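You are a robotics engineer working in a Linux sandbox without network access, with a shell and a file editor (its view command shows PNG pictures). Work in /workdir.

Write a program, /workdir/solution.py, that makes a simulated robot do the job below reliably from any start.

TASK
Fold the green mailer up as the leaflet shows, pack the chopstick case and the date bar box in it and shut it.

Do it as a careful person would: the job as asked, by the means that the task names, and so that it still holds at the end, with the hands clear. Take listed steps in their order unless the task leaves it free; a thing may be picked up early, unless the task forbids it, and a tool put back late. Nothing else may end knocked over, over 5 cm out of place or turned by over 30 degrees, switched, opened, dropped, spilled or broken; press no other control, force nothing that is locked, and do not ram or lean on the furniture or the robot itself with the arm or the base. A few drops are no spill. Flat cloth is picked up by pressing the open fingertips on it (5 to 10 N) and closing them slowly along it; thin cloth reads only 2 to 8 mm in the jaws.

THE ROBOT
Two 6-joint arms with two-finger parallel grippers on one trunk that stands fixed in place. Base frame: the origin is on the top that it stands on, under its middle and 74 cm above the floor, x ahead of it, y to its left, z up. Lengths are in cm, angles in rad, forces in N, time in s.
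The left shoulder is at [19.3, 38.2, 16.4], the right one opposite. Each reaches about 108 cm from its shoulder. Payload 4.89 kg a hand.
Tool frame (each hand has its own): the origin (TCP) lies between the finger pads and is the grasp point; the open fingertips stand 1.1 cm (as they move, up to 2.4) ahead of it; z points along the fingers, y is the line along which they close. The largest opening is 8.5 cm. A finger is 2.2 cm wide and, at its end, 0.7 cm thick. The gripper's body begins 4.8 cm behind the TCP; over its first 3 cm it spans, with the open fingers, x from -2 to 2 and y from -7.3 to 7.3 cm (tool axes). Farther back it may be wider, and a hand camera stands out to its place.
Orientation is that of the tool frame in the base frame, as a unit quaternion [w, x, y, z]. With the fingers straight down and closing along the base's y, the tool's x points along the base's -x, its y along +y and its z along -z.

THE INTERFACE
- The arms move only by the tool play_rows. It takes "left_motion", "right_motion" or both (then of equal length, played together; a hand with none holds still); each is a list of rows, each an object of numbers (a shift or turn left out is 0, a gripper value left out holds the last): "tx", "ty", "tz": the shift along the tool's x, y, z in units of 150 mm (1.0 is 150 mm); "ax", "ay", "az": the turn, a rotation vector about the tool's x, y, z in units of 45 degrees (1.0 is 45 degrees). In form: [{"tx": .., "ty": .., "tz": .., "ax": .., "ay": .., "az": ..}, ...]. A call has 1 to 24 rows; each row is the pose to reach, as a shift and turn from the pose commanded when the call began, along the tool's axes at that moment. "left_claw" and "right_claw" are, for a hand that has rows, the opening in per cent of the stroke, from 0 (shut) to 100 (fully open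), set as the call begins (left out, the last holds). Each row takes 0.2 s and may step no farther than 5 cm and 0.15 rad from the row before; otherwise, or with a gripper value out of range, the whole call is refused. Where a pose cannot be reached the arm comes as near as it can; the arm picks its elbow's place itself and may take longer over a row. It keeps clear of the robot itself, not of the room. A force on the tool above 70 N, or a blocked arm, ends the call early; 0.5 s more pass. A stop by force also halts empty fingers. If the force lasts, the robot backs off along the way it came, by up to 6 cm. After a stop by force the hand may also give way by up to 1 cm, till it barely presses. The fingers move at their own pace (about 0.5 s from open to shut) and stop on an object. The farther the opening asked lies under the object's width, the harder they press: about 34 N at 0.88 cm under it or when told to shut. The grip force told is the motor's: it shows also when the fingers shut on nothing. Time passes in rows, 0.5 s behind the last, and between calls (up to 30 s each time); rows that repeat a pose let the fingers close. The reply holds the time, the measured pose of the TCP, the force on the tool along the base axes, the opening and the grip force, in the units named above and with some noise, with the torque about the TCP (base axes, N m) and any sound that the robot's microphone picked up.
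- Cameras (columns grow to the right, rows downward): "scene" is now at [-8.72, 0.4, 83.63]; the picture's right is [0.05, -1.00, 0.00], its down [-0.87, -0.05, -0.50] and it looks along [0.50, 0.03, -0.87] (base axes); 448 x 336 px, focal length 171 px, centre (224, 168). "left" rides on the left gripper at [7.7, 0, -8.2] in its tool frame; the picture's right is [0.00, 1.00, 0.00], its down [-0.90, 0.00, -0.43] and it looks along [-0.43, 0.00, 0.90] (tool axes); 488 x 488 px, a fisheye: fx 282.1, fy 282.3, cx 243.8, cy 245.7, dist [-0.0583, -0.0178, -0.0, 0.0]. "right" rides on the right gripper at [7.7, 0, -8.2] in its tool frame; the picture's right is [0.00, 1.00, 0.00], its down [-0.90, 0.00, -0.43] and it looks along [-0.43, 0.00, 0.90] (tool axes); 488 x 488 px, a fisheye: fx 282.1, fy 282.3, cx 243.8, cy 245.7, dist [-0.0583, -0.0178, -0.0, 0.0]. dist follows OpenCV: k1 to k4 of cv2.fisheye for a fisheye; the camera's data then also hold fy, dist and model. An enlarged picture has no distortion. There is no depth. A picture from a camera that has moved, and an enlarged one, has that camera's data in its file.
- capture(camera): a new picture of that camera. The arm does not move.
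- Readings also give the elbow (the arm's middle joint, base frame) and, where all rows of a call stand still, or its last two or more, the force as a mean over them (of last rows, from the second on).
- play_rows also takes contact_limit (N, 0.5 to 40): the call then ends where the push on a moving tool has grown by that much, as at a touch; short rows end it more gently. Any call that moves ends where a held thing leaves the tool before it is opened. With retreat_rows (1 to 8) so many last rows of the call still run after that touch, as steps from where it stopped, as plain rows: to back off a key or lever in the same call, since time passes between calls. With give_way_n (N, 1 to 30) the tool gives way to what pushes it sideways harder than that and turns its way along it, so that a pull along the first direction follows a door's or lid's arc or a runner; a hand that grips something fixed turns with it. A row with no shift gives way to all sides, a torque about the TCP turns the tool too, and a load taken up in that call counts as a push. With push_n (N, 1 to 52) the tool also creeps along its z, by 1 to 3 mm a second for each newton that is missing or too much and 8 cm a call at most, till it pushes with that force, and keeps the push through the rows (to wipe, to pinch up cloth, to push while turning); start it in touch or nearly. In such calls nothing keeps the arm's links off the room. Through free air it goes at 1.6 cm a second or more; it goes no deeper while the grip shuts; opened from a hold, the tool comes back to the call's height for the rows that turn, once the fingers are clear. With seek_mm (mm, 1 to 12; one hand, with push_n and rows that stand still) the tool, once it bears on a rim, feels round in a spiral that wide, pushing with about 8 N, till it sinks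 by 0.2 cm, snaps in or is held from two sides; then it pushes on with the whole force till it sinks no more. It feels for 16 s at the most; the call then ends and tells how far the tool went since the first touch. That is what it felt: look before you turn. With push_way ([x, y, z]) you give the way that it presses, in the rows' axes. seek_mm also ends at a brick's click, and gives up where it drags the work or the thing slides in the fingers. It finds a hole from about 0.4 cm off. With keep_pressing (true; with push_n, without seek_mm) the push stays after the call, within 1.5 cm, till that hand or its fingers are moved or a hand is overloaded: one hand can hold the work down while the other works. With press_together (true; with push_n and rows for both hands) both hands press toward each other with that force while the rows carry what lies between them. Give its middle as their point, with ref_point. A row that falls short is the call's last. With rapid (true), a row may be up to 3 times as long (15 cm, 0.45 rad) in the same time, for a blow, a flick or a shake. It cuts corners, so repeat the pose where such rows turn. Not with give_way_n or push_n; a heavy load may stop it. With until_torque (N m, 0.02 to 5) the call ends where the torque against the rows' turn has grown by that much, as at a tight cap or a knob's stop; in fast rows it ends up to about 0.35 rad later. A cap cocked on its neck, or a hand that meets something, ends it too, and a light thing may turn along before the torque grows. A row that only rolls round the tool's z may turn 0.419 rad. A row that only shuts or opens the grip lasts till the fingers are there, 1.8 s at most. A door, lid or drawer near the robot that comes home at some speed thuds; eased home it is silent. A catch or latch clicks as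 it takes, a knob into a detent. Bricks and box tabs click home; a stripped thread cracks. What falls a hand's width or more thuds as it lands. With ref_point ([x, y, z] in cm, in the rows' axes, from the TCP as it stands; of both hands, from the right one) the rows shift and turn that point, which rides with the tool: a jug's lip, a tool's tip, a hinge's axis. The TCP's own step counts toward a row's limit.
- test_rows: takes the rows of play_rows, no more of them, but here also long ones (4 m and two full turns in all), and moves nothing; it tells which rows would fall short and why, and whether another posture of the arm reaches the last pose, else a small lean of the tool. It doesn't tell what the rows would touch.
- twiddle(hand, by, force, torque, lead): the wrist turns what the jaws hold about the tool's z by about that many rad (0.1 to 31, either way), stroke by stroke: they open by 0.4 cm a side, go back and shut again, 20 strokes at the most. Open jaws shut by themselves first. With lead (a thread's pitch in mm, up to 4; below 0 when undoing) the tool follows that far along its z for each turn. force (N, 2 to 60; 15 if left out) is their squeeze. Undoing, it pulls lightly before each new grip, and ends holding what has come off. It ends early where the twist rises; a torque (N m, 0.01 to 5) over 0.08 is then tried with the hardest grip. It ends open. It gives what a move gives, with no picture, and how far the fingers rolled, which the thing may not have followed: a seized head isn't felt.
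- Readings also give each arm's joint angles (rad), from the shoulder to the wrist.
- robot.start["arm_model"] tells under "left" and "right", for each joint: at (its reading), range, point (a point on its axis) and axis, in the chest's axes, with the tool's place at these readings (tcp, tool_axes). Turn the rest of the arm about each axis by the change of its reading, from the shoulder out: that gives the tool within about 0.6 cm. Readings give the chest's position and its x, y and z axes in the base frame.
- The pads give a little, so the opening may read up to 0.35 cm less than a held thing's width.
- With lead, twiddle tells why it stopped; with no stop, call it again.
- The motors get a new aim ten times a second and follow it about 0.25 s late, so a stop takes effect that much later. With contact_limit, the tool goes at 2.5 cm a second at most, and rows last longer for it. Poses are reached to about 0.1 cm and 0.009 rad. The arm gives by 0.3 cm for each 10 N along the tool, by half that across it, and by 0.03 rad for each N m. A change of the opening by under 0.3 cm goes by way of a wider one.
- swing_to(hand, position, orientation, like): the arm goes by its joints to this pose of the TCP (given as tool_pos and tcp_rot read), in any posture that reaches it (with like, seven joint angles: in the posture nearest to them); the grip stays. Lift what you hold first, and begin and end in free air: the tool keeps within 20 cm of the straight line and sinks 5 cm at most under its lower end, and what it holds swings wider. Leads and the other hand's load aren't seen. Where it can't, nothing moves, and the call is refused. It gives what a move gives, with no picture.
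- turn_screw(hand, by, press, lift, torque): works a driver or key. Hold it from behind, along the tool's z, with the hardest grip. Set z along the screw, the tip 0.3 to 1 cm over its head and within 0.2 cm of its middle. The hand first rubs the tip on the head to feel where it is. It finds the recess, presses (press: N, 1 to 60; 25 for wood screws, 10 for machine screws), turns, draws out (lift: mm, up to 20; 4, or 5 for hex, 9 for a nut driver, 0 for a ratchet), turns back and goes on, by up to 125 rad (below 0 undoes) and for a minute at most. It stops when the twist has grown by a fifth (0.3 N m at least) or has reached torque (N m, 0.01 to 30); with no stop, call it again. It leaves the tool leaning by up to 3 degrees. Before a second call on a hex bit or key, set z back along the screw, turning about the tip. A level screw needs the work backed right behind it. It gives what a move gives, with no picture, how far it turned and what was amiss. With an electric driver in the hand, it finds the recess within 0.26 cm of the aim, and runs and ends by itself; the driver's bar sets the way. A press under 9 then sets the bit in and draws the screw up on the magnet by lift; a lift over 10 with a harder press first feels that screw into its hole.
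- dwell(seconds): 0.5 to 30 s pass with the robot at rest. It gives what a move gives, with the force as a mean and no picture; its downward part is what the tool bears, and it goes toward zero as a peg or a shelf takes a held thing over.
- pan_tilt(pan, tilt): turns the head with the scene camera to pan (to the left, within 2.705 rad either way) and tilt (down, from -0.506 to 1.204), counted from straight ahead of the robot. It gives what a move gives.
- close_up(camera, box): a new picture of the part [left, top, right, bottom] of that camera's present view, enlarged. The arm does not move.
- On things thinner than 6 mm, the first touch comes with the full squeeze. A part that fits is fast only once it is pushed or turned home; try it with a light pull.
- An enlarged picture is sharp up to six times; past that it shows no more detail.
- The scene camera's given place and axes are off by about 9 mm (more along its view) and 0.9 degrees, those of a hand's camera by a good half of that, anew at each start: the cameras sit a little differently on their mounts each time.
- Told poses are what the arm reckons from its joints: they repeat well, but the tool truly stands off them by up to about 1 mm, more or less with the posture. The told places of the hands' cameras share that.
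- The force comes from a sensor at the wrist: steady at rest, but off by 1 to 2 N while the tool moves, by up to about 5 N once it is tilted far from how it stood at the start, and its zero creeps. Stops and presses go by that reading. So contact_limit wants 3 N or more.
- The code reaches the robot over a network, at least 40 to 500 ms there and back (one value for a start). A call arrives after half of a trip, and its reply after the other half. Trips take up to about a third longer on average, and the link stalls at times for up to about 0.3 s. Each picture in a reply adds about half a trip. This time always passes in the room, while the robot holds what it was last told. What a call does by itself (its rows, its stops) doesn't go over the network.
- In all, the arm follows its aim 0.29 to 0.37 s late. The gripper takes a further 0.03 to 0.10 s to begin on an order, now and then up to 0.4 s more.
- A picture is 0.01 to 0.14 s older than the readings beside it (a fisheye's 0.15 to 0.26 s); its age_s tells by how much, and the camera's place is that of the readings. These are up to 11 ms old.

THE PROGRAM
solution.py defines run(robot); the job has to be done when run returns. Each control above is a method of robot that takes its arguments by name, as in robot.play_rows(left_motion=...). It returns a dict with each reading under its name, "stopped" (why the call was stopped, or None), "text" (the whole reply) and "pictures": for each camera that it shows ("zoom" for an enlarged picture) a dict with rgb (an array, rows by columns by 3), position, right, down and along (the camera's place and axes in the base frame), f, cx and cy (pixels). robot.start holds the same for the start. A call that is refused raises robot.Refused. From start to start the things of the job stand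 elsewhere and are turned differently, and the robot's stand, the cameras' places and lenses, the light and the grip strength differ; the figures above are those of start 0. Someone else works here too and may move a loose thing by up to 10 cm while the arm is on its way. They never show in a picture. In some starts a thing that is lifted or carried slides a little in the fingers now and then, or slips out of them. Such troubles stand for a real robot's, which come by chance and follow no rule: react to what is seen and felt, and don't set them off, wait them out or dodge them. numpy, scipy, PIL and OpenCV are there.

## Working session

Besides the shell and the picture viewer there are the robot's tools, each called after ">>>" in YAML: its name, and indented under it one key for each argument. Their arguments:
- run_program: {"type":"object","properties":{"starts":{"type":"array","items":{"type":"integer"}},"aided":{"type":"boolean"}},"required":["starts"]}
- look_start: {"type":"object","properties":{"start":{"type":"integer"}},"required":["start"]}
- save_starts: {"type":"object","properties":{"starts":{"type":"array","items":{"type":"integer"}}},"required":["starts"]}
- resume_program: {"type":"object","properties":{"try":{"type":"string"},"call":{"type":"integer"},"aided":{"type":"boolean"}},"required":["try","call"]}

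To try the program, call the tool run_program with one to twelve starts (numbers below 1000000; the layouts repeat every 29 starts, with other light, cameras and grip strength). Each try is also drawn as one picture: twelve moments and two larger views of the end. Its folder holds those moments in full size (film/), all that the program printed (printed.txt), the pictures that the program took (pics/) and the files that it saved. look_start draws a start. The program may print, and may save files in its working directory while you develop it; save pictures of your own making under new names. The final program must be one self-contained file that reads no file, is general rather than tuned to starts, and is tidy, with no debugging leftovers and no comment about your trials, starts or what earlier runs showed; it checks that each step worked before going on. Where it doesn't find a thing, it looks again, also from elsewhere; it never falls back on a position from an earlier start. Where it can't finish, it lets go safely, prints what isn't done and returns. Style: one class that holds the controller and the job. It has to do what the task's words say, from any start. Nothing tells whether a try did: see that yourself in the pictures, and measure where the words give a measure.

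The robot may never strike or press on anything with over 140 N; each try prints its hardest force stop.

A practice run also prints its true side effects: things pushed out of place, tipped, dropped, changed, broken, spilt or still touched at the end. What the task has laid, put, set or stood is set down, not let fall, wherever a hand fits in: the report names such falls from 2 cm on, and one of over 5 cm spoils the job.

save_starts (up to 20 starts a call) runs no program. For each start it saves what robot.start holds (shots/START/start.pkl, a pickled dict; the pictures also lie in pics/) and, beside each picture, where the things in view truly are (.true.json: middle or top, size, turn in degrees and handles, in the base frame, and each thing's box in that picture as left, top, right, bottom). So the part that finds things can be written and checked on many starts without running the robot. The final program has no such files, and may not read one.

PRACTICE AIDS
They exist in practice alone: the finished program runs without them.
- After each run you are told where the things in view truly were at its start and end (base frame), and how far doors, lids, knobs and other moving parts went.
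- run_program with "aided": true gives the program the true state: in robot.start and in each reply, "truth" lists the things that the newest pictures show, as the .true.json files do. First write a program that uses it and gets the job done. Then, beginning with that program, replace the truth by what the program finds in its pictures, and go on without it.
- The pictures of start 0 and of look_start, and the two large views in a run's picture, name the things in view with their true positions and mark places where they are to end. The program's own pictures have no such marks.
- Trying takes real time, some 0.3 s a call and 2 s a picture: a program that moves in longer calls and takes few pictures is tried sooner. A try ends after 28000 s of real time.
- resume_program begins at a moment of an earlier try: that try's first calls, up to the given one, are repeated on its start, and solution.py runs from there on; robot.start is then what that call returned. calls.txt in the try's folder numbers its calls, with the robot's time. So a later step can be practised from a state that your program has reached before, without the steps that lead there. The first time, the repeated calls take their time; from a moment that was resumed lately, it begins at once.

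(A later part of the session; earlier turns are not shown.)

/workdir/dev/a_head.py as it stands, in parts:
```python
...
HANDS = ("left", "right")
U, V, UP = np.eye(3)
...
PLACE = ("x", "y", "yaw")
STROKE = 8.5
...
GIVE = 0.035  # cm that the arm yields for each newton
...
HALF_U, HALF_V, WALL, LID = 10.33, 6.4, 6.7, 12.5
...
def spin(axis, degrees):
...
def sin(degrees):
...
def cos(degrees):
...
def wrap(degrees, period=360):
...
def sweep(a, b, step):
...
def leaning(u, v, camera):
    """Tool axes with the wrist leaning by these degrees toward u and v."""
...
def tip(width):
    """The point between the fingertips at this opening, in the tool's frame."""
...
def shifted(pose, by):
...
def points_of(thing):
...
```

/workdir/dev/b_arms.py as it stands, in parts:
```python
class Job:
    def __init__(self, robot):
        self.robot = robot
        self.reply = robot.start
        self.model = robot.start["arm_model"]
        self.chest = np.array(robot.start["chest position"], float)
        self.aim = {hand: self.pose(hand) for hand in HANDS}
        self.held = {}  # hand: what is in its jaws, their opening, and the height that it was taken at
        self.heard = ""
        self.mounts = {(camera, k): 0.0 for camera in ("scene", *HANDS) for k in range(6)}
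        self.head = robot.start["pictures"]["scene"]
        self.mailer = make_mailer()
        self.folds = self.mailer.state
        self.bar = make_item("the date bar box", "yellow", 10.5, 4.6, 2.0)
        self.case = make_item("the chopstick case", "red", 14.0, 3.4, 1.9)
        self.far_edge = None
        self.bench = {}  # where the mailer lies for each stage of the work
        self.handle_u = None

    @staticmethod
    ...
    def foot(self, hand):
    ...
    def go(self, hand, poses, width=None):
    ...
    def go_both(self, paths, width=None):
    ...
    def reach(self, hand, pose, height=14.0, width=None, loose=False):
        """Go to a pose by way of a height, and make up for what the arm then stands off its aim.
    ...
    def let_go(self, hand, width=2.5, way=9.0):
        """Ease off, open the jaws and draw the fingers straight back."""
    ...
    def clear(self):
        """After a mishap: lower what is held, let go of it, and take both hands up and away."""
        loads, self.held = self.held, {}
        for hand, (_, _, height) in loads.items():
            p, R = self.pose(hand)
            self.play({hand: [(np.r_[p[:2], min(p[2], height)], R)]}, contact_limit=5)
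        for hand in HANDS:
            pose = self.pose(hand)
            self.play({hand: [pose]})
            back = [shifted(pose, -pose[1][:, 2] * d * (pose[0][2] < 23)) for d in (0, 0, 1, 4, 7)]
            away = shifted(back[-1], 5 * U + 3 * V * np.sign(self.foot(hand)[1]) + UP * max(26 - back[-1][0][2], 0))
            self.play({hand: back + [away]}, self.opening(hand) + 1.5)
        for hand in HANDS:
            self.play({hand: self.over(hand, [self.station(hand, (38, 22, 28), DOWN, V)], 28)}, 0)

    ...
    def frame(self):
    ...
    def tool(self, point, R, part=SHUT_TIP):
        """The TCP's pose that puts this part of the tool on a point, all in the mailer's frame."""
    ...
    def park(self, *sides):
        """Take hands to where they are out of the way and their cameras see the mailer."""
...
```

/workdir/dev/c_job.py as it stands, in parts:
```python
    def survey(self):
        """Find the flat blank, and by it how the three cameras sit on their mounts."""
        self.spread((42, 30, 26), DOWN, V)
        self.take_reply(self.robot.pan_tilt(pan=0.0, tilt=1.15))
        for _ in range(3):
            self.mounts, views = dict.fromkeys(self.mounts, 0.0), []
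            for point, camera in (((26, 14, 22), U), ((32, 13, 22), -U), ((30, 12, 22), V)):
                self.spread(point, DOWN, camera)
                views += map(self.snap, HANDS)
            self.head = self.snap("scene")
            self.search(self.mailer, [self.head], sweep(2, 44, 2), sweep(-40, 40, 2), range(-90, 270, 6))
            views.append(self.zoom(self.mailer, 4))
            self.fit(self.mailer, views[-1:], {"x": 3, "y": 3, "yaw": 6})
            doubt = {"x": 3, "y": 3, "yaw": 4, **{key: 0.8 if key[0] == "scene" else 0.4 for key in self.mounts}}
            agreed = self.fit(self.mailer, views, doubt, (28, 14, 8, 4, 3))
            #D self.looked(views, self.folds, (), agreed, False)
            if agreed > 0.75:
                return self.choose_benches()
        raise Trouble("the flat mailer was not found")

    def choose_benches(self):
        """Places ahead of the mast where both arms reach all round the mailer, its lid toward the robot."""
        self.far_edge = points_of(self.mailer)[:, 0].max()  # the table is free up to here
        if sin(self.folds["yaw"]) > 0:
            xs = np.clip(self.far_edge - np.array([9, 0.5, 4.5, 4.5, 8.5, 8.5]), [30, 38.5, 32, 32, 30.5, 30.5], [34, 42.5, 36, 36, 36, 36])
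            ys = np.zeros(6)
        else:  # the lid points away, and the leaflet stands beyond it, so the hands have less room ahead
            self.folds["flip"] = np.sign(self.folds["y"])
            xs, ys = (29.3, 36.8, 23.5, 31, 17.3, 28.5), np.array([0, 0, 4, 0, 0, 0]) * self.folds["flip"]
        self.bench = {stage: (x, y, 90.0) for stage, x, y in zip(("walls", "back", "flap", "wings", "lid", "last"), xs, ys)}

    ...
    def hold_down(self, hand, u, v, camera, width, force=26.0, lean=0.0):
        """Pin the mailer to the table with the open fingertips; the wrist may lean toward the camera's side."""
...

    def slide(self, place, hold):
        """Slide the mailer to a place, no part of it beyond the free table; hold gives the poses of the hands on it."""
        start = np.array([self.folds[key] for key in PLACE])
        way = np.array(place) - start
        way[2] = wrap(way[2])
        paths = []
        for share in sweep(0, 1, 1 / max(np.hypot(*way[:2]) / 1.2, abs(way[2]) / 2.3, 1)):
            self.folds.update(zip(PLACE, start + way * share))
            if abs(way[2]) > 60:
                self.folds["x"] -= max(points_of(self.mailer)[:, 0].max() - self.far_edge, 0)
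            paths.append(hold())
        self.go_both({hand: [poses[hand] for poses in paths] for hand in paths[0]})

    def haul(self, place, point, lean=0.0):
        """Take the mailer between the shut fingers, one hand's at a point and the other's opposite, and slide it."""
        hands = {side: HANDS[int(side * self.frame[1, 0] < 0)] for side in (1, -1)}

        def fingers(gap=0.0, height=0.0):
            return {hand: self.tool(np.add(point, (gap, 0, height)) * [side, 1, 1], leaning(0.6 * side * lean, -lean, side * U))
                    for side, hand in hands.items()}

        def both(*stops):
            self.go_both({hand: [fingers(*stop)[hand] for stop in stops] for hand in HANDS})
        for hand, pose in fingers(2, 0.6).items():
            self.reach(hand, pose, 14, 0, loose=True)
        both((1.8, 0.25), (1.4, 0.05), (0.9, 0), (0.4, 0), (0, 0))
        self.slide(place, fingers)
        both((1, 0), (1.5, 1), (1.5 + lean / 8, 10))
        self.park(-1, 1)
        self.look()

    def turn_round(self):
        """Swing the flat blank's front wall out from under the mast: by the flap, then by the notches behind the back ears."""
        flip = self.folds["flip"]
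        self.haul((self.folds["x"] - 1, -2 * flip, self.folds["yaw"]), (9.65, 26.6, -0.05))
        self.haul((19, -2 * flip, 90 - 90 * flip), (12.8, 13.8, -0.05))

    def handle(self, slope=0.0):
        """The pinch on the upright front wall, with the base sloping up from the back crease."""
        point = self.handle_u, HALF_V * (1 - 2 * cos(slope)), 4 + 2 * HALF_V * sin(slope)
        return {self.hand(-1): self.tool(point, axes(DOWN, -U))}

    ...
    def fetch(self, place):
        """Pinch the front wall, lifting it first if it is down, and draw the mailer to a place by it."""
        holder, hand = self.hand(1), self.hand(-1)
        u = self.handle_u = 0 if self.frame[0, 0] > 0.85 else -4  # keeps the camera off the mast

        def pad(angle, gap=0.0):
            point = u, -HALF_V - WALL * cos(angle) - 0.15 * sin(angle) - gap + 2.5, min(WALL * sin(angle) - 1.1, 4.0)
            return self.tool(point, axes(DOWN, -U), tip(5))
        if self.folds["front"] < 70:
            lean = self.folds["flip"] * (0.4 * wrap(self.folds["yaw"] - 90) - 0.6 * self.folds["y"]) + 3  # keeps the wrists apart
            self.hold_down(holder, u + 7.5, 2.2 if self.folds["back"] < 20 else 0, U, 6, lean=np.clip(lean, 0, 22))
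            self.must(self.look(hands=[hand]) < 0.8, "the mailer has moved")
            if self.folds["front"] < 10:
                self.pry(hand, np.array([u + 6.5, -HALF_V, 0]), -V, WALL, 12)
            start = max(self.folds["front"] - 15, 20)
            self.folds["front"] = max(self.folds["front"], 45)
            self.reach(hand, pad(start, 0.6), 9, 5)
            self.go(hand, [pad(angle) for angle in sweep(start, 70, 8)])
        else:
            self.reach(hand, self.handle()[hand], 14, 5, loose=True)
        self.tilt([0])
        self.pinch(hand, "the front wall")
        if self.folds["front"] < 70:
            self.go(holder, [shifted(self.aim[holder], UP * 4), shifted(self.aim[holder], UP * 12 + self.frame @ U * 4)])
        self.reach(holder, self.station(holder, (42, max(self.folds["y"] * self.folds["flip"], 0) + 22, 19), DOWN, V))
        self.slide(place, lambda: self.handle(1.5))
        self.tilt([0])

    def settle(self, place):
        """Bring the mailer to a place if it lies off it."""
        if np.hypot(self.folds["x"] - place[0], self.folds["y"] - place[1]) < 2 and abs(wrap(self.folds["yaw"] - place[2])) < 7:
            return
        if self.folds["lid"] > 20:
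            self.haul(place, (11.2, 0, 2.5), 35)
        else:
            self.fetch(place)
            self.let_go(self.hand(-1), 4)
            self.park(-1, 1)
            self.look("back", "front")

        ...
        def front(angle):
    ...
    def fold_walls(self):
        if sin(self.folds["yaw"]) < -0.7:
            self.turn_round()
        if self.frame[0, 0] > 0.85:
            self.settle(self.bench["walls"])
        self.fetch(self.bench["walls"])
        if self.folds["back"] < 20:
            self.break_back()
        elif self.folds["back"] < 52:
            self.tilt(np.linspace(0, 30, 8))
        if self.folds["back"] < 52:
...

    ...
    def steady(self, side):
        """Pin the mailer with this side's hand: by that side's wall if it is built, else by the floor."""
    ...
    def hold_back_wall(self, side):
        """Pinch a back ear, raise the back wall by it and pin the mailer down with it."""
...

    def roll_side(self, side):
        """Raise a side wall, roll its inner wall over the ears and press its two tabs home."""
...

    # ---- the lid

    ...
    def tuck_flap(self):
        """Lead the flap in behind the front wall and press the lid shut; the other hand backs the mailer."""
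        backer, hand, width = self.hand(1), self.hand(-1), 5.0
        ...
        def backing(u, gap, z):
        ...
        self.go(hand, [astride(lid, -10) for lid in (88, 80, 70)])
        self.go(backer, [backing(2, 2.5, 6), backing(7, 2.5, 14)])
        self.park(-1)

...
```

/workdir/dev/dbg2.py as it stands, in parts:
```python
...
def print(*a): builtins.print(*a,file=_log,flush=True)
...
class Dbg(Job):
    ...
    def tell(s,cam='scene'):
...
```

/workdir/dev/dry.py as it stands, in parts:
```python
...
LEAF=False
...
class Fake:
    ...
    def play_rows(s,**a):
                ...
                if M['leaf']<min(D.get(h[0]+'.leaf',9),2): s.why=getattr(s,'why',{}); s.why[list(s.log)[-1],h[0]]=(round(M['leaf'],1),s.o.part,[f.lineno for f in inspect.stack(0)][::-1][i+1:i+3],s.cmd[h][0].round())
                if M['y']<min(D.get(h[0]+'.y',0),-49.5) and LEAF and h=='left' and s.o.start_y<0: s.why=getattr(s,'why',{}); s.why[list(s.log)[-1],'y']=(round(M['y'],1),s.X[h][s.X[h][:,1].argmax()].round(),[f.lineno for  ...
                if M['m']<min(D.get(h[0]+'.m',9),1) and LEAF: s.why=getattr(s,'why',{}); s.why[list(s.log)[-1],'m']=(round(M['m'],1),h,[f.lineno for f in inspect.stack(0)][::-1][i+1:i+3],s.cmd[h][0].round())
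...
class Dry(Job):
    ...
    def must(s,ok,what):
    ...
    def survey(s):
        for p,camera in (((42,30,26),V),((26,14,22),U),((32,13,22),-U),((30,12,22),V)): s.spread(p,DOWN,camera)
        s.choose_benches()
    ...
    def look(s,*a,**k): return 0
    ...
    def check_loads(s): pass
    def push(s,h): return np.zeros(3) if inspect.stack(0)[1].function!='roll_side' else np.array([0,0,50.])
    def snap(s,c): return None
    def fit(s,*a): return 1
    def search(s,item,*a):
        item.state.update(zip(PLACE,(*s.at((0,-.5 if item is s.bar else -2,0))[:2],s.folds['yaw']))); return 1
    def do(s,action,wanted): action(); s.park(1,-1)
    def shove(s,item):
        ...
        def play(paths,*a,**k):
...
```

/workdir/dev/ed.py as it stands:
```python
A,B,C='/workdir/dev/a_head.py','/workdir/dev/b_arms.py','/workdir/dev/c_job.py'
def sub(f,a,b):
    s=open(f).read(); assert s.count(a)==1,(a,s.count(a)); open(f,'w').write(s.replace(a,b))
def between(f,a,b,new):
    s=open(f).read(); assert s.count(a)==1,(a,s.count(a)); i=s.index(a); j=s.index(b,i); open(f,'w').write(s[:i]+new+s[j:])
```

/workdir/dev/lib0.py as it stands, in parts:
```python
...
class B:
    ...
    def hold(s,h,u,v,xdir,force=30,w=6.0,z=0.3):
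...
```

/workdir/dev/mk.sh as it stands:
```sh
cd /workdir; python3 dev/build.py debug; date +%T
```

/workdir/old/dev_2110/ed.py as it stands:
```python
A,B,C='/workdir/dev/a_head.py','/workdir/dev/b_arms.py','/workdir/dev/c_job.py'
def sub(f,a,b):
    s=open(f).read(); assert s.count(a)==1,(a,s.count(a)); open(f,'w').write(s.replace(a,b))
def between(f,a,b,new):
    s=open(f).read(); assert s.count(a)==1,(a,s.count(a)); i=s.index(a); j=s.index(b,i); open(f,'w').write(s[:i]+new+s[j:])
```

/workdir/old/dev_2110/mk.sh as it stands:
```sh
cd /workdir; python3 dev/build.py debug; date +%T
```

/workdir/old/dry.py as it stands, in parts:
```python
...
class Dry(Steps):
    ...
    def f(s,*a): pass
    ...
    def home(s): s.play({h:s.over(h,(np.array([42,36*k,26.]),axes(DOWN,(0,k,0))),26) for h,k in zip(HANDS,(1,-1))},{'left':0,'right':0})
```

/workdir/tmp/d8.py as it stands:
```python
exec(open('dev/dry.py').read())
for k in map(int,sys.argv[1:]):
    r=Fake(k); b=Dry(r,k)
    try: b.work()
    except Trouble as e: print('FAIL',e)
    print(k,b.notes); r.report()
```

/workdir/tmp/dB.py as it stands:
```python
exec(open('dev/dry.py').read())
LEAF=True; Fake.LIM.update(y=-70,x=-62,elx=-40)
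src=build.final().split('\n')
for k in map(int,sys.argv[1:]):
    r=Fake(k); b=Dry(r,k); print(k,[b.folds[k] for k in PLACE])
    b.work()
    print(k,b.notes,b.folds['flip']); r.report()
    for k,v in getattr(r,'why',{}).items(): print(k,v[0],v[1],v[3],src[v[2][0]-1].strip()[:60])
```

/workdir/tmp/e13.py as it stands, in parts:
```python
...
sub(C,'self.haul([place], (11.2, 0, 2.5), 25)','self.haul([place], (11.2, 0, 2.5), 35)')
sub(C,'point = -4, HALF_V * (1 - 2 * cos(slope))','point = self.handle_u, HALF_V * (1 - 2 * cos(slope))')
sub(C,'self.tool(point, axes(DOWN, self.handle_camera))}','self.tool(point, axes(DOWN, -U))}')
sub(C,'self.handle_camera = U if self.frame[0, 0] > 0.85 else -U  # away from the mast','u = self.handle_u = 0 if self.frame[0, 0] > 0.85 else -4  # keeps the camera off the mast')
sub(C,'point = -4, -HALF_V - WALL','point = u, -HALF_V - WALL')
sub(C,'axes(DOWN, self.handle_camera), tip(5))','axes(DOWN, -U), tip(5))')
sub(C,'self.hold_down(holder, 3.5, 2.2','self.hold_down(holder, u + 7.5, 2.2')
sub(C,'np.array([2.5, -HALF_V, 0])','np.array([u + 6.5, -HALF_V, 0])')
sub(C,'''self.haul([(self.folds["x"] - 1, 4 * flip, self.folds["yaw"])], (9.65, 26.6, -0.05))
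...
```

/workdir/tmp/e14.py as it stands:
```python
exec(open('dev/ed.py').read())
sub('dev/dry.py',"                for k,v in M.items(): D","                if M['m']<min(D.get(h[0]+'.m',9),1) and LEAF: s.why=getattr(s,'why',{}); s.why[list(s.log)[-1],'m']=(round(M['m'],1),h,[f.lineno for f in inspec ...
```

```bash
cd /workdir; for d in runs/045_* runs/046_*; do echo $d $(stat -c %y $d/solution.py | cut -c12-19) $(stat -c %y $d/log.txt | cut -c12-19) $(stat -c %y $d/film.png | cut -c12-19); done; for k in 44 52 54; do echo == $k; sed -n '/-- 1 done/,$p' runs/045_start$k/log.txt | sed -e 's/  */ /g' | cut -c1-200 | head -22; done
```

```text
runs/045_start36 21:08:57 21:55:43 00:00:00
runs/045_start44 21:09:29 21:19:50 00:00:00
runs/045_start48 21:08:57 21:53:50 00:00:00
runs/045_start50 21:08:57 21:48:54 00:00:00
runs/045_start52 21:08:56 21:16:40 00:00:00
runs/045_start54 21:09:29 21:15:06 00:00:00
runs/046_start41 21:58:40 22:33:32 00:00:00
== 44
-- 1 done t=83.9
LOOK10 t=103 8.9 2.0 261.0 err [ 0.03 -0.1 ]-0.0 ag 0.99 [(389, 0), (132, 2), (128, 0)] 
STOP stopped in row 5 (right hand): the force on the tool passed its limit at 70 N (the readings are from after the
Starting a step again: a move of both hands was cut short
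TROUBLE t=114 ['fold_walls:1011', 'turn_round:898', 'haul:888', 'both:885', 'go_both:395', 'must:266']
 l [12.9 13.8 0. ] F [-0. -0. -1.] w 0.0
 r [-13. 13.8 -0. ] F [0. 0. 1.] w 0.0
 t=114 err [ 0.03 -0.1 ]-0.0 
LOOK11 t=124 9.2 2.0 261.9 err [-0.01 -0.18]-0.1 ag 1.00 [(388, 0), (161, 0), (190, 0)] front:-1/ back:0/0 
LOOK12 t=142 8.2 2.0 262.1 err [-0.01 -0.09]0.1 ag 0.98 [(389, 0), (128, 3), (126, 0)] 
LOOK13 t=170 18.0 3.2 188.3 err [-0.05 -0.09]0.3 ag 1.00 [(390, 0), (159, 0), (188, 0)] d [ 3.6 50.2 1. ] -8
LOOK14 t=179 18.0 3.2 188.2 err [-0.1 -0.07]0.2 ag 1.00 [(303, 0), (158, 0)] d [ 3.8 50.2 1. ] -8
pried off -0.06 twist 0 l [ 6.5 -11. 5.7] F [ -3. -13. 12.] w 0.0
STOP stopped in row 13 (left hand): the arm was blocked (forearm on something outside); the commanded pose is now t
 !! the left forearm leant on something, up to 59 N 
Starting a step again: a move of the left hand was cut short
TROUBLE t=192 ['fold_walls:1013', 'settle:944', 'fetch:925', 'reach:413', 'go:392', 'must:266']
 l [ 1.3 -11.4 6.9] F [-1. 0. -1.] w 4.96
 r [7.7 2.1 0.3] F [-2. -1. 6.] w 6.91
 t=192 err [-0.17 -0.23]0.2 front:25 d [ 3.8 50.2 1. ] -8
 !! the left forearm leant on something, up to 22 N 
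STOP stopped in row 5 (left hand): the arm was blocked (forearm on something outside); the commanded pose is now th
== 52
-- 1 done t=64.9
LOOK7 t=86 10.4 1.9 266.2 err [ 0.11 -0.12]0.2 ag 0.98 [(378, 0), (148, 3), (125, 0)] 
LOOK8 t=115 18.1 2.4 192.4 err [ 0.06 -0.15]0.4 ag 0.95 [(369, 0), (137, 7), (166, 0)] d [-4.7 54.6 1. ] 19
LOOK9 t=124 18.1 2.3 192.2 err [ 0.03 -0.12]0.2 ag 0.94 [(291, 0), (114, 7)] 
pried off -0.12 twist 0 l [ 6.4 -10.9 5.8] F [ -3. -11. 10.] w 0.0
STOP stopped in row 14 (left hand): the arm was blocked (forearm on something outside); the commanded pose is now t
 !! the left forearm leant on something, up to 68 N 
Starting a step again: a move of the left hand was cut short
TROUBLE t=138 ['fold_walls:1013', 'settle:944', 'fetch:925', 'reach:413', 'go:392', 'must:266']
 l [ 0.3 -9.9 6.9] F [-1. -1. 0.] w 4.97
 r [7.6 2. 0.3] F [ 0. -0. 5.] w 5.98
 t=138 err [-0.04 -0.12]-0.8 front:25 
STOP stopped in row 5 (left hand): the arm was blocked (forearm on something outside); the commanded pose is now th
 !! the left forearm leant on something, up to 43 N 
STOP stopped in row 2 (left hand): the arm was blocked (forearm on something outside); the commanded pose is now th
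 !! the left forearm leant on something, up to 54 N 
LOOK10 t=151 18.2 2.3 192.6 err [ 0.01 -0.21]-0.4 ag 0.98 [(321, 7), (64, 0), (201, 4)] front:26/25 back:0/0 d [-5. 54.5 1. ] 19
STOP stopped in row 3 (left hand): the arm was blocked (forearm on something outside); the commanded pose is now th
 !! the left forearm leant on something, up to 46 N 
Stopped because a move of the left hand was cut short. Not done: fold up the front and the back wall; fold in two ears; fold in two ears; crease a side wall; roll a side wall over its ears; crease a s
TROUBLE t=156 ['do:1356', 'do:1313', 'park:499', 'go:392', 'must:266']
 l [-0.3 -6.3 10.7] F [ 0. -1. -0.] w 0.0
== 54
-- 1 done t=64.3
LOOK7 t=86 10.8 -1.9 260.9 err [ 0.07 -0.19]-0.1 ag 0.99 [(386, 2), (138, 2), (155, 0)] 
STOP stopped in row 4 (right hand): the force on the tool passed its limit at 70 N (the readings are from after the
Starting a step again: a move of both hands was cut short
TROUBLE t=99 ['fold_walls:1011', 'turn_round:898', 'haul:889', 'slide:874', 'go_both:395', 'must:266']
 l [ 7.2 11.1 0. ] F [ 0. -0. -0.] w 0.0
 r [ 4.2 -14.3 0. ] F [ 1. -0. 1.] w 0.0
 t=99 err [ 7.9 -0.1]97.0 c [ 9. 50.7 1. ] 2 d [ 9.9 -33. 1. ] 0
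LOOK8 t=111 18.1 -9.2 364.6 err [ 5.98 -7.78]100.6 ag 0.23 LOST [(92, 260), (28, 95), (50, 89)] front:37/ back:5/-0 d [ 8.7 -26.6 1. ] -4
Stopped because the mailer is not as it should be. Not done: fold up the front and the back wall; fold in two ears; fold in two ears; crease a side wall; roll a side wall over its ears; crease a side 
TROUBLE t=111 ['do:1356', 'do:1312', 'look:612', 'must:266']
 l [22.4 29.4 25.6] F [-0. -0. 0.] w 0.0
 r [ 18.9 -14.4 25.6] F [-0. -0. 0.] w 0.0
 t=111 err [ 5.98 -7.78]100.6 back:-0 d [ 8.7 -26.6 1. ] -4
END t=124
```

```bash
cd /workdir; cat > tmp/e15.py <<'E'
exec(open('dev/ed.py').read())
sub(B,"        self.handle_u = None\n","")
sub(C,'point = self.handle_u, HALF_V','point = -4, HALF_V')
sub(C,'        u = self.handle_u = 0 if self.frame[0, 0] > 0.85 else -4  # keeps the camera off the mast\n','')
sub(C,'point = u, -HALF_V - WALL','point = -4, -HALF_V - WALL')
sub(C,'self.hold_down(holder, u + 7.5, 2.2','self.hold_down(holder, 3.5, 2.2')
sub(C,'np.array([u + 6.5, -HALF_V, 0])','np.array([2.5, -HALF_V, 0])')
sub(C,'''        if self.frame[0, 0] > 0.85:
            self.settle(self.bench["walls"])
''','')
between(C,'    def slide(self, place, hold):','    def handle(self, slope','''    def slide(self, place, hold):
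        """Slide the mailer to a place, a wide turn within the free table; hold gives the poses of the hands on it."""
        start = np.array([self.folds[key] for key in PLACE])
        way = np.array(place) - start
        way[2] = wrap(way[2])
        places, paths = [], []
        for share in sweep(0, 1, 1 / max(np.hypot(*way[:2]) / 1.2, abs(way[2]) / 2.3, 1)):
            self.folds.update(zip(PLACE, start + way * share))
            if abs(way[2]) > 40:
                self.folds["x"] -= max(points_of(self.mailer)[:, 0].max() - self.far_edge, 0)
            places.append({key: self.folds[key] for key in PLACE})
            paths.append(hold())
        try:
            self.go_both({hand: [poses[hand] for poses in paths] for hand in paths[0]})
        finally:  # the mailer has come as far as the hands have
            misses = [sum(np.linalg.norm(a - b) for hand in poses for a, b in zip(poses[hand], self.aim[hand])) for poses in paths]
            self.folds.update(places[np.argmin(misses)])

    def haul(self, places, middle, out, half, lean=0.0):
        """Squeeze the mailer between both hands' shut fingers, by edges this far out from a middle, and slide it."""
        ways = {HANDS[int((self.frame @ way)[1] < 0)]: way for way in (out, -out)}

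        def fingers(gap, height=0.0):
            return {hand: self.tool(middle + way * (half + 1.1 + gap) + UP * height, leaning(0.6 * lean * way[0], -lean, way))
                    for hand, way in ways.items()}

        def both(*stops):
            self.go_both({hand: [fingers(*stop)[hand] for stop in stops] for hand in HANDS})

        def squeeze():
            return np.mean([self.push(hand) @ way for hand, way in ways.items()])
        for hand, pose in fingers(1.8, 0.6).items():
            self.reach(hand, pose, 14, 0, loose=True)
        both((1.6, 0.25), (1.2, 0.05), (0.8, 0), (0.5, 0))
        idle = squeeze()
        for gap in np.arange(0.1, -0.75, -0.1):
            both((gap, 0), (gap, 0))
            if squeeze() - idle > 3.5:
                break
        #D print('squeeze gap %.1f' % gap, idle, squeeze())
        self.must(squeeze() - idle > 2, "the mailer was not felt between the fingers")
        for place in places:
            self.slide(place, partial(fingers, gap))
        both((0.8, 0), (1.3, 1), (1.3 + lean / 8, 10))
        self.park(-1, 1)
        self.look()

    def turn_round(self):
        """Swing the flat blank's front wall round from under the mast: first by the flap, then by a side wall."""
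        flip = self.folds["flip"]
        if sin(self.folds["yaw"]) < -0.75:
            places = (self.folds["x"] - 1, -5 * flip, self.folds["yaw"]), (17, -7 * flip, 90 - 125 * flip)
            self.haul(places, 26.9 * V - 0.05 * UP, U, 8.7)
        if sin(self.folds["yaw"]) < 0.6:
            self.haul([(24, -4 * flip, 90 - 30 * flip)], 20 * U - 0.05 * UP, V, 6.0)

''')
sub(C,'self.haul(place, (11.2, 0, 2.5), 35)','self.haul([place], 2.5 * UP, U, HALF_U + 0.1, 35)')
sub(C,'''        if sin(self.folds["yaw"]) < -0.7:
            self.turn_round()
''','''        if self.folds["front"] < 10 and self.bench["walls"][0] < 30:
            self.turn_round()
''')
sub(C,'((26, 14, 22), U)','((29, 13, 22), U)')
sub(C,'np.array([0, 0, 4, 0, 0, 0])','np.array([0, 0, 7, 0, 0, 0])')
sub(B,'''away = shifted(back[-1], 5 * U + 3 * V * np.sign(self.foot(hand)[1]) + UP * max(26 - back[-1][0][2], 0))
            self.play({hand: back + [away]}''','''away = np.maximum(back[-1][0] + (5, 3 * np.sign(self.foot(hand)[1]), 0), (30, -np.inf, 26))
            self.play({hand: back + [(away, pose[1])]}''')
between(C,'    def roll_side(self, side):','    # ---- the lid','''    def straddle(self, side, u, z, lean, width, forward=16):
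        """The open jaws across a side wall, by the outer finger's tip."""
        R = spin(U, forward) @ leaning(side * lean, 0, -V)
        return self.tool((side * u, 2.7, z), R, tip(width) + V * side * np.sign(R[0, 1]) * width / 2)

    def press_tabs(self, side):
        """Shut the jaws on a side wall, lean them forward and bear on its top. Whether both tabs have clicked home."""
        hand, straddle = self.hand(side), partial(self.straddle, side)
        for width in (3.9, 2.9, 1.9, 1.0):
            self.go(hand, [straddle(10.55, 3.6, 0, width)], max(width - 1, 0))
        #D self.f(hand, 'shut')
        self.folds["top", side] = 30
        leans = [straddle(10.9, z, 0, 1.8, lean) for z, lean in ((3.6, 16), (3.6, 16), (3.5, 25), (3.3, 34), (3.1, 42))]
        self.go(hand, leans, 1.8)
        self.go(hand, [straddle(10.5, 3.1, 0, 1, 42)] * 3, 0.9)
        z = 3.0
        for width in (0.9,) * 6 + (1.4, 0, 1.4, 0.9):
            z -= np.clip(GIVE * (53 - self.push(hand)[2]), -0.3, 0.45)
            self.play({hand: [straddle(10.5, z, 0, 1, 42)] * 3}, width)
            if self.heard.count("click") > 1:
                #D self.f(hand, 'pushed %.1f %s' % (z, self.heard))
                return True
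        #D self.f(hand, 'NOCLICK %.1f %s' % (z, self.heard)); self.tell()
        self.go(hand, [straddle(10.5, z, 0, 1, 42) for z in (2.0, 2.6)])
        self.go(hand, leans[::-1], 1.8)
        self.go(hand, [straddle(10.75, 3.6, 0, width) for width in (2.8, 3.9, 4.9)], 4.9)
        return False

    def roll_side(self, side):
        """Raise a side wall, roll its inner wall over the ears and press its two tabs home."""
        hand, straddle = self.hand(side), partial(self.straddle, side)
        if self.folds["back"] < 80 or self.folds["outer", -side] < 75:
            self.hold_back_wall(-side)
        else:
            self.steady(-side)
        start = (17.2, 3.4, 10) if self.folds["top", side] < 20 else (15.4, 3.4, 3)
        self.reach(hand, straddle(*start, STROKE), 16, STROKE)
        rising = [straddle(HALF_U + 5.7 * cos(a) + 0.15 * sin(a), 0.15 + 5.7 * sin(a), 14, STROKE) for a in (35, 45, 55, 65, 75, 83)]
        self.go(hand, rising + [straddle(10.85, 6.1, 30, STROKE)])
        for width in (7.3, 6.1, 4.9):
            self.go(hand, [straddle(10.85, 6.1, 30, width)], width)
        self.go(hand, [straddle(10.75, z, lean, 4.9) for z, lean in ((6.0, 24), (5.8, 18), (5.4, 12), (4.8, 7), (4.2, 3), (3.6, 0))])
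        locked = any(self.press_tabs(side) for _ in range(3))
        self.let_go(hand, 2.5 if locked else STROKE)
        self.let_go(self.hand(-side))
        self.must(locked, "a side wall's tabs have not clicked home")
        self.folds.update({("outer", side): 90, ("top", side): 85, ("inner", side): 95, "front": 85})

''')
sub(C,'''        self.go(backer, [backing(2, 2.5, 6), backing(7, 2.5, 14)])
''','''        front = partial(self.against, -3 * U - HALF_V * V, -V, WALL, camera=-1)
        self.reach(hand, front(65), 12, 0)
        self.go_both({hand: [front(angle) for angle in (72, 79, 85, 89, 91, 91, 91)],
                      backer: [backing(2, gap, 5) for gap in (0, 0, 0, -0.1, -0.2, -0.3, -0.3)]})
        #D self.f(hand, 'square'); self.f(backer); self.tell()
        self.go_both({hand: [front(85), front(65)], backer: [backing(2, 0.5, 5), backing(2, 2.5, 6), backing(7, 2.5, 14)]})
''')
sub(C,'"""Lead the flap in behind the front wall and press the lid shut; the other hand backs the mailer."""','"""Lead the flap in behind the front wall, press the lid shut and square the walls; the other hand backs the mailer."""')
sub('dev/dry.py',"((26,14,22),U)","((29,13,22),U)")
sub('dev/dry.py',"-49.5) and LEAF","-47.6) and LEAF")
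E
python3 tmp/e15.py; python3 tmp/dB.py 15 23 25 2>&1 | grep -v -E "fold_front|tuck_ears|fold_wings|29:park" | cut -c1-200
```

```text
15 [10.0, -17.4, -99.0]
15 [('y', array([ 20., -44.]), 'shove', array([ 17., -51.]), 'room 5.6'), ('y', array([ 17., -51.]), 'shove', array([ 21., -41.]), 'room 1.5'), ('y', array([ 21., -41.,  68.]), (40, 1)), -46, ('r', ar
   0:survey r.y -88.7
   1:clear_bench r.m 0.7
   3:haul l.leaf -0.0
   15:roll_side l.z 4.8
   19:roll_side r.z 4.8
   25:fold_flap l.leaf 1.0
   28:park r.leaf 0.1 l.leaf 0.1
   29:tuck_flap r.m 1.0
   t 940
('0:survey', 'y') -48.1 [-6. 48. 57.] [29. 13. 22.] 
('1:clear_bench', 'y') -47.7 [28. 48. 32.] [30. 35.  6.] self.ready(item, True)
('1:clear_bench', 'm') 0.7 right [ 19. -49.   3.] self.ready(item, True)
('3:haul', 'l') -0.0 (-5, array([50., -6.,  8.])) [41. -9.  2.] both((0.8, 0), (1.3, 1), (1.3 + lean / 8, 10))
('23:pack', 'y') -47.7 [28. 48. 32.] [30. 35.  6.] self.must(any(self.take(item, self.ready(item)) for _ in ran
('25:fold_flap', 'y') -49.0 [-2. 49. 57.] [25.  6. 29.] self.reach(hand, pinch(start, 7.5), 29, 5)
('25:fold_flap', 'l') 1.0 (8, array([54.,  8., 26.])) [20. -3. 19.] self.go(hand, [pinch(flap) for flap in sweep(start, 100, 6)]
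('28:park', 'r') 0.1 (24, array([ 52., -15.,  21.])) [ 26. -16.  14.] self.go(hand, self.over(hand, [pose], 14), 0)
('28:park', 'l') 0.1 (24, array([52., 15., 21.])) [26. 16. 14.] self.go(hand, self.over(hand, [pose], 14), 0)
23 [11.6, -23.3, -94.0]
23 [('r', array([20., 17., 71.]), (25, 0)), 35] -1.0
   0:survey r.y -88.7
   3:haul l.leaf -0.0
   15:roll_side l.z 4.8
   19:roll_side r.z 4.8
   25:fold_flap l.leaf 1.0
   28:park r.leaf 0.1 l.leaf 0.1
   29:tuck_flap r.m 1.1
   t 906
('0:survey', 'y') -48.1 [-6. 48. 57.] [29. 13. 22.] 
('1:clear_bench', 'y') -47.7 [28. 48. 50.] [30. 35. 24.] self.ready(item, True)
('3:haul', 'l') -0.0 (-5, array([50., -6.,  8.])) [41. -9.  2.] both((0.8, 0), (1.3, 1), (1.3 + lean / 8, 10))
('23:pack', 'y') -47.7 [28. 48. 32.] [30. 35.  6.] self.must(any(self.take(item, self.ready(item)) for _ in ran
('25:fold_flap', 'y') -49.0 [-2. 49. 57.] [25.  6. 29.] self.reach(hand, pinch(start, 7.5), 29, 5)
('25:fold_flap', 'l') 1.0 (8, array([54.,  8., 26.])) [20. -3. 19.] self.go(hand, [pinch(flap) for flap in sweep(start, 100, 6)]
('28:park', 'r') 0.1 (24, array([ 52., -15.,  21.])) [ 26. -16.  14.] self.go(hand, self.over(hand, [pose], 14), 0)
('28:park', 'l') 0.1 (24, array([52., 15., 21.])) [26. 16. 14.] self.go(hand, self.over(hand, [pose], 14), 0)
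25 [12.1, 18.0, -99.0]
25 [('y', array([ 29.,  -9., -10.]), (25, 0)), -35] 1.0
   0:survey l.y -77.8
   3:haul r.leaf -0.0 l.leaf 1.8
   15:roll_side r.z 4.8
   19:roll_side l.z 4.8
   25:fold_flap r.leaf 1.0
   28:park l.leaf 0.1 r.leaf 0.1
   29:tuck_flap l.m 1.1
   t 900
('3:haul', 'l') 1.8 (-9, array([48., 26.,  7.])) [40. 25.  2.] both((1.6, 0.25), (1.2, 0.05), (0.8, 0), (0.5, 0))
('3:haul', 'r') -0.0 (-4, array([50.,  6.,  8.])) [41.  9.  2.] both((0.8, 0), (1.3, 1), (1.3 + lean / 8, 10))
('25:fold_flap', 'r') 1.0 (8, array([54., -8., 26.])) [20.  3. 19.] self.go(hand, [pinch(flap) for flap in sweep(start, 100, 6)]
('28:park', 'l') 0.1 (24, array([52., 15., 21.])) [26. 16. 14.] self.go(hand, self.over(hand, [pose], 14), 0)
('28:park', 'r') 0.1 (24, array([ 52., -15.,  21.])) [ 26. -16.  14.] self.go(hand, self.over(hand, [pose], 14), 0)
```

```bash
cd /workdir; cat > tmp/e16.py <<'E'
exec(open('dev/ed.py').read())
sub(C,'''        if self.folds["front"] < 10 and self.bench["walls"][0] < 30:
            self.turn_round()
''','''        self.turn_round()
''')
sub(C,'< 0.6:\n            self.haul([(24,','< 0.3:\n            self.haul([(21.5,')
sub(C,'''"""Swing the flat blank's front wall round from under the mast: first by the flap, then by a side wall."""''','''"""If the flat blank's front wall lies toward the mast, swing it round: first by the flap, then by a side wall."""''')
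sub('dev/dry.py',"!='roll_side'","!='press_tabs'")
sub('dev/dry.py',"    def snap(s,c): return None\n","    def snap(s,c): return None\n    def press_tabs(s,side): super().press_tabs(side) if s.heard else 0; s.heard='click click'; return super().press_tabs(side)\n")
sub('dev/dry.py',"action(); s.park","s.heard=''; action(); s.park")
E
python3 tmp/e16.py; python3 tmp/dB.py 15 25 2>&1 | grep -v -E "fold_front|tuck_ears|fold_wings|2.:park|pack|clear_b" | cut -c1-200; python3 tmp/d8.py 0 7 9 17 | cut -c1-150; python3 - <<'E'
exec(open('/workdir/dev/dry.py').read())
LEAF=True
r=Fake(15); b=Dry(r,15); b.upto=2; b.survey(); b.park(1,-1); b.fold_walls()
for n,D in r.log.items():
    if 'haul' in n or 'fetch' in n: print(n,{k:round(float(v),1) for k,v in D.items() if k[2:] in ('m','other','wrist','arm','y','q6','mast')})
E
```

```text
15 [10.0, -17.4, -99.0]
15 [('y', array([ 20., -44.]), 'shove', array([ 17., -51.]), 'room 5.6'), ('y', array([ 17., -51.]), 'shove', array([ 21., -41.]), 'room 1.5'), ('y', array([ 21., -41.,  68.]), (40, 1)), -46, ('r', ar
   0:survey r.y -88.7
   3:haul l.leaf 0.1
   25:fold_flap l.leaf 1.0
   29:tuck_flap r.m 1.0
   t 810
('0:survey', 'y') -48.1 [-6. 48. 57.] [29. 13. 22.] 
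('3:haul', 'l') 0.1 (-5, array([50., -5.,  8.])) [41. -9.  2.] both((0.8, 0), (1.3, 1), (1.3 + lean / 8, 10))
('25:fold_flap', 'y') -49.0 [-2. 49. 57.] [25.  6. 29.] self.reach(hand, pinch(start, 7.5), 29, 5)
('25:fold_flap', 'l') 1.0 (8, array([54.,  8., 26.])) [20. -3. 19.] self.go(hand, [pinch(flap) for flap in sweep(start, 100, 6)]
25 [12.1, 18.0, -99.0]
25 [('y', array([ 29.,  -9., -10.]), (25, 0)), -35] 1.0
   0:survey l.y -77.8
   3:haul r.leaf 0.0 l.leaf 1.8
   25:fold_flap r.leaf 1.0
   29:tuck_flap l.m 1.1
   t 771
('3:haul', 'l') 1.8 (-9, array([48., 26.,  7.])) [40. 25.  2.] both((1.6, 0.25), (1.2, 0.05), (0.8, 0), (0.5, 0))
('3:haul', 'r') 0.0 (-4, array([50.,  5.,  8.])) [41.  9.  2.] both((0.8, 0), (1.3, 1), (1.3 + lean / 8, 10))
('25:fold_flap', 'r') 1.0 (8, array([54., -8., 26.])) [20.  3. 19.] self.go(hand, [pinch(flap) for flap in sweep(start, 100, 6)]
0 [('y', array([19., 34.]), 'shove', array([29., 43.]), 'room 8.4'), ('r', array([ 20., -37., 145.]), (40, 1)), -35]
   0:survey l.y -71.0
   5:fold_back l.elx -20.6 l.y -60.7
   24:fold_flap r.x -64.1
   26:fold_wings l.elx -21.2 l.x -66.5 r.elx -21.2 r.x -66.5
   27:park l.x -66.5 r.x -66.5
   28:tuck_flap l.elx -20.2
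   29:park l.elx -19.4
   t 677
7 [('y', array([ 2., 28.]), 'shove', array([16., 29.]), 'room 8.7'), ('y', array([16., 29.,  3.]), (40, 1)), 35, ('r', array([ 27., -37.,  98.]), (25,
   1:clear_bench l.m 0.8 r.m 1.5
   5:fold_back l.elx -21.0 l.y -60.8
   24:fold_flap r.x -63.6
   26:fold_wings l.elx -21.8 l.x -66.0 r.elx -21.8 r.x -66.0
   27:park l.x -66.0 r.x -66.0
   28:tuck_flap l.elx -20.8
   29:park l.elx -20.0
   t 700
9 [('r', array([   8.,  -23., -163.]), (25, 1)), -35]
   0:survey l.y -91.3
   3:fetch l.elx -19.1
   5:fold_back l.elx -21.5 l.y -60.9
   8:tuck_ears l.m 1.3
   10:tuck_ears r.m 1.3
   24:fold_flap r.x -62.5
   26:fold_wings l.elx -23.3 l.x -65.2 r.elx -23.3 r.x -65.2
   27:park l.x -65.2 r.x -65.2
   28:tuck_flap l.elx -21.6
   29:park l.elx -20.8
   t 668
17 [('y', array([  3.,  21., -24.]), (25, 0)), 35, ('r', array([ 19., -42.]), 'shove', array([ 19., -50.]), 'room 10.0'), ('r', array([ 19., -50.]), '
   0:survey r.y -66.9
   1:clear_bench l.m 1.1 r.m -0.1 r.y -66.1
   5:fold_back l.elx -18.7 l.y -59.7
   22:pack r.m 1.4 r.y -60.0
   24:fold_flap r.x -64.2
   26:fold_wings l.elx -21.0 l.x -70.7 r.elx -21.0 r.x -70.7
   27:park l.x -70.7 r.x -70.7
   t 690
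2:haul {'l.m': 2.1, 'l.y': -44.1, 'l.q6': 69.6, 'l.mast': 28.4, 'l.other': 11.8, 'l.arm': 33.8, 'l.wrist': 11.8, 'r.m': 1.6, 'r.y': -49.6, 'r.q6': 83.8, 'r.mast': 26.7, 'r.other': 12.4, 'r.arm': 33.9, 'r.wrist': 12.4}
3:fetch {'r.m': 15.2, 'r.y': -45.3, 'r.q6': 95.0, 'r.mast': 17.0, 'r.other': 9.6, 'r.arm': 32.8, 'r.wrist': 9.6, 'l.m': 9.8, 'l.y': -44.7, 'l.q6': 55.1, 'l.mast': 22.0, 'l.other': 9.6, 'l.arm': 33.3, 'l.wrist': 9.6}
```

```bash
cd /workdir; python3 - <<'E'
exec(open('dev/ed.py').read())
sub(C,'(17, -7 * flip, 90 - 125 * flip)','(15.5, -8 * flip, 90 - 125 * flip)')
E
python3 tmp/dB.py 15 23 25 2>&1 | grep -E "haul" | cut -c1-160; bash dev/mk.sh < tmp/full.txt
```

```text
   3:haul l.leaf 1.3 l.m 0.6
('3:haul', 'l') 1.3 (-5, array([49., -4.,  8.])) [40. -8.  2.] both((0.8, 0), (1.3, 1), (1.3 + lean / 8, 10))
('3:haul', 'm') 0.6 left [27. 27.  3.] both((1.6, 0.25), (1.2, 0.05), (0.8, 0), (0.5, 0))
   3:haul l.leaf 1.3 l.m 0.6
('3:haul', 'l') 1.3 (-5, array([49., -4.,  8.])) [40. -8.  2.] both((0.8, 0), (1.3, 1), (1.3 + lean / 8, 10))
('3:haul', 'm') 0.6 left [27. 27.  3.] both((1.6, 0.25), (1.2, 0.05), (0.8, 0), (0.5, 0))
   3:haul r.leaf 1.1 r.m 0.6 l.leaf 1.8
('3:haul', 'l') 1.8 (-9, array([48., 26.,  7.])) [40. 25.  2.] both((1.6, 0.25), (1.2, 0.05), (0.8, 0), (0.5, 0))
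('3:haul', 'r') 1.1 (-7, array([48.,  2.,  7.])) [41. -0.  2.] self.slide(place, partial(fingers, gap))
('3:haul', 'm') 0.6 right [ 27. -27.   3.] both((1.6, 0.25), (1.2, 0.05), (0.8, 0), (0.5, 0))
1434 lines
23:34:56
```

```bash
cd /workdir; python3 - <<'E'
exec(open('dev/ed.py').read())
sub(C,'(15.5, -8 * flip, 90 - 125 * flip)','(16, -7.5 * flip, 90 - 122 * flip)')
E
python3 tmp/dB.py 15 25 2>&1 | grep -E "haul" | cut -c1-160; bash dev/mk.sh < tmp/full.txt
```

```text
   3:haul l.leaf 1.4 r.m 0.5
('3:haul', 'l') 1.4 (-5, array([49., -6.,  8.])) [ 39. -10.   2.] both((0.8, 0), (1.3, 1), (1.3 + lean / 8, 10))
('3:haul', 'm') 0.5 right [ 21. -21.   2.] both((0.8, 0), (1.3, 1), (1.3 + lean / 8, 10))
   3:haul r.leaf 1.1 l.leaf 1.8 l.m 0.5
('3:haul', 'l') 1.8 (-9, array([48., 26.,  7.])) [40. 25.  2.] both((1.6, 0.25), (1.2, 0.05), (0.8, 0), (0.5, 0))
('3:haul', 'r') 1.1 (-7, array([48.,  3.,  7.])) [42.  1.  2.] self.slide(place, partial(fingers, gap))
('3:haul', 'm') 0.5 left [21. 21.  2.] both((0.8, 0), (1.3, 1), (1.3 + lean / 8, 10))
1434 lines
23:35:14
```

```bash
cd /workdir; python3 - <<'E'
exec(open('dev/ed.py').read())
sub(C,'(16, -7.5 * flip, 90 - 122 * flip)','(16.3, -8 * flip, 90 - 123 * flip)')
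sub(C,'20 * U - 0.05 * UP','19.6 * U - 0.05 * UP')
E
python3 tmp/dB.py 15 2>&1 | grep -E "haul" | cut -c1-160; bash dev/mk.sh < tmp/full.txt
```

```text
   3:haul l.leaf 1.0 r.m 1.3
('3:haul', 'l') 1.0 (-5, array([49., -5.,  8.])) [40. -9.  2.] both((0.8, 0), (1.3, 1), (1.3 + lean / 8, 10))
1434 lines
23:35:27
```

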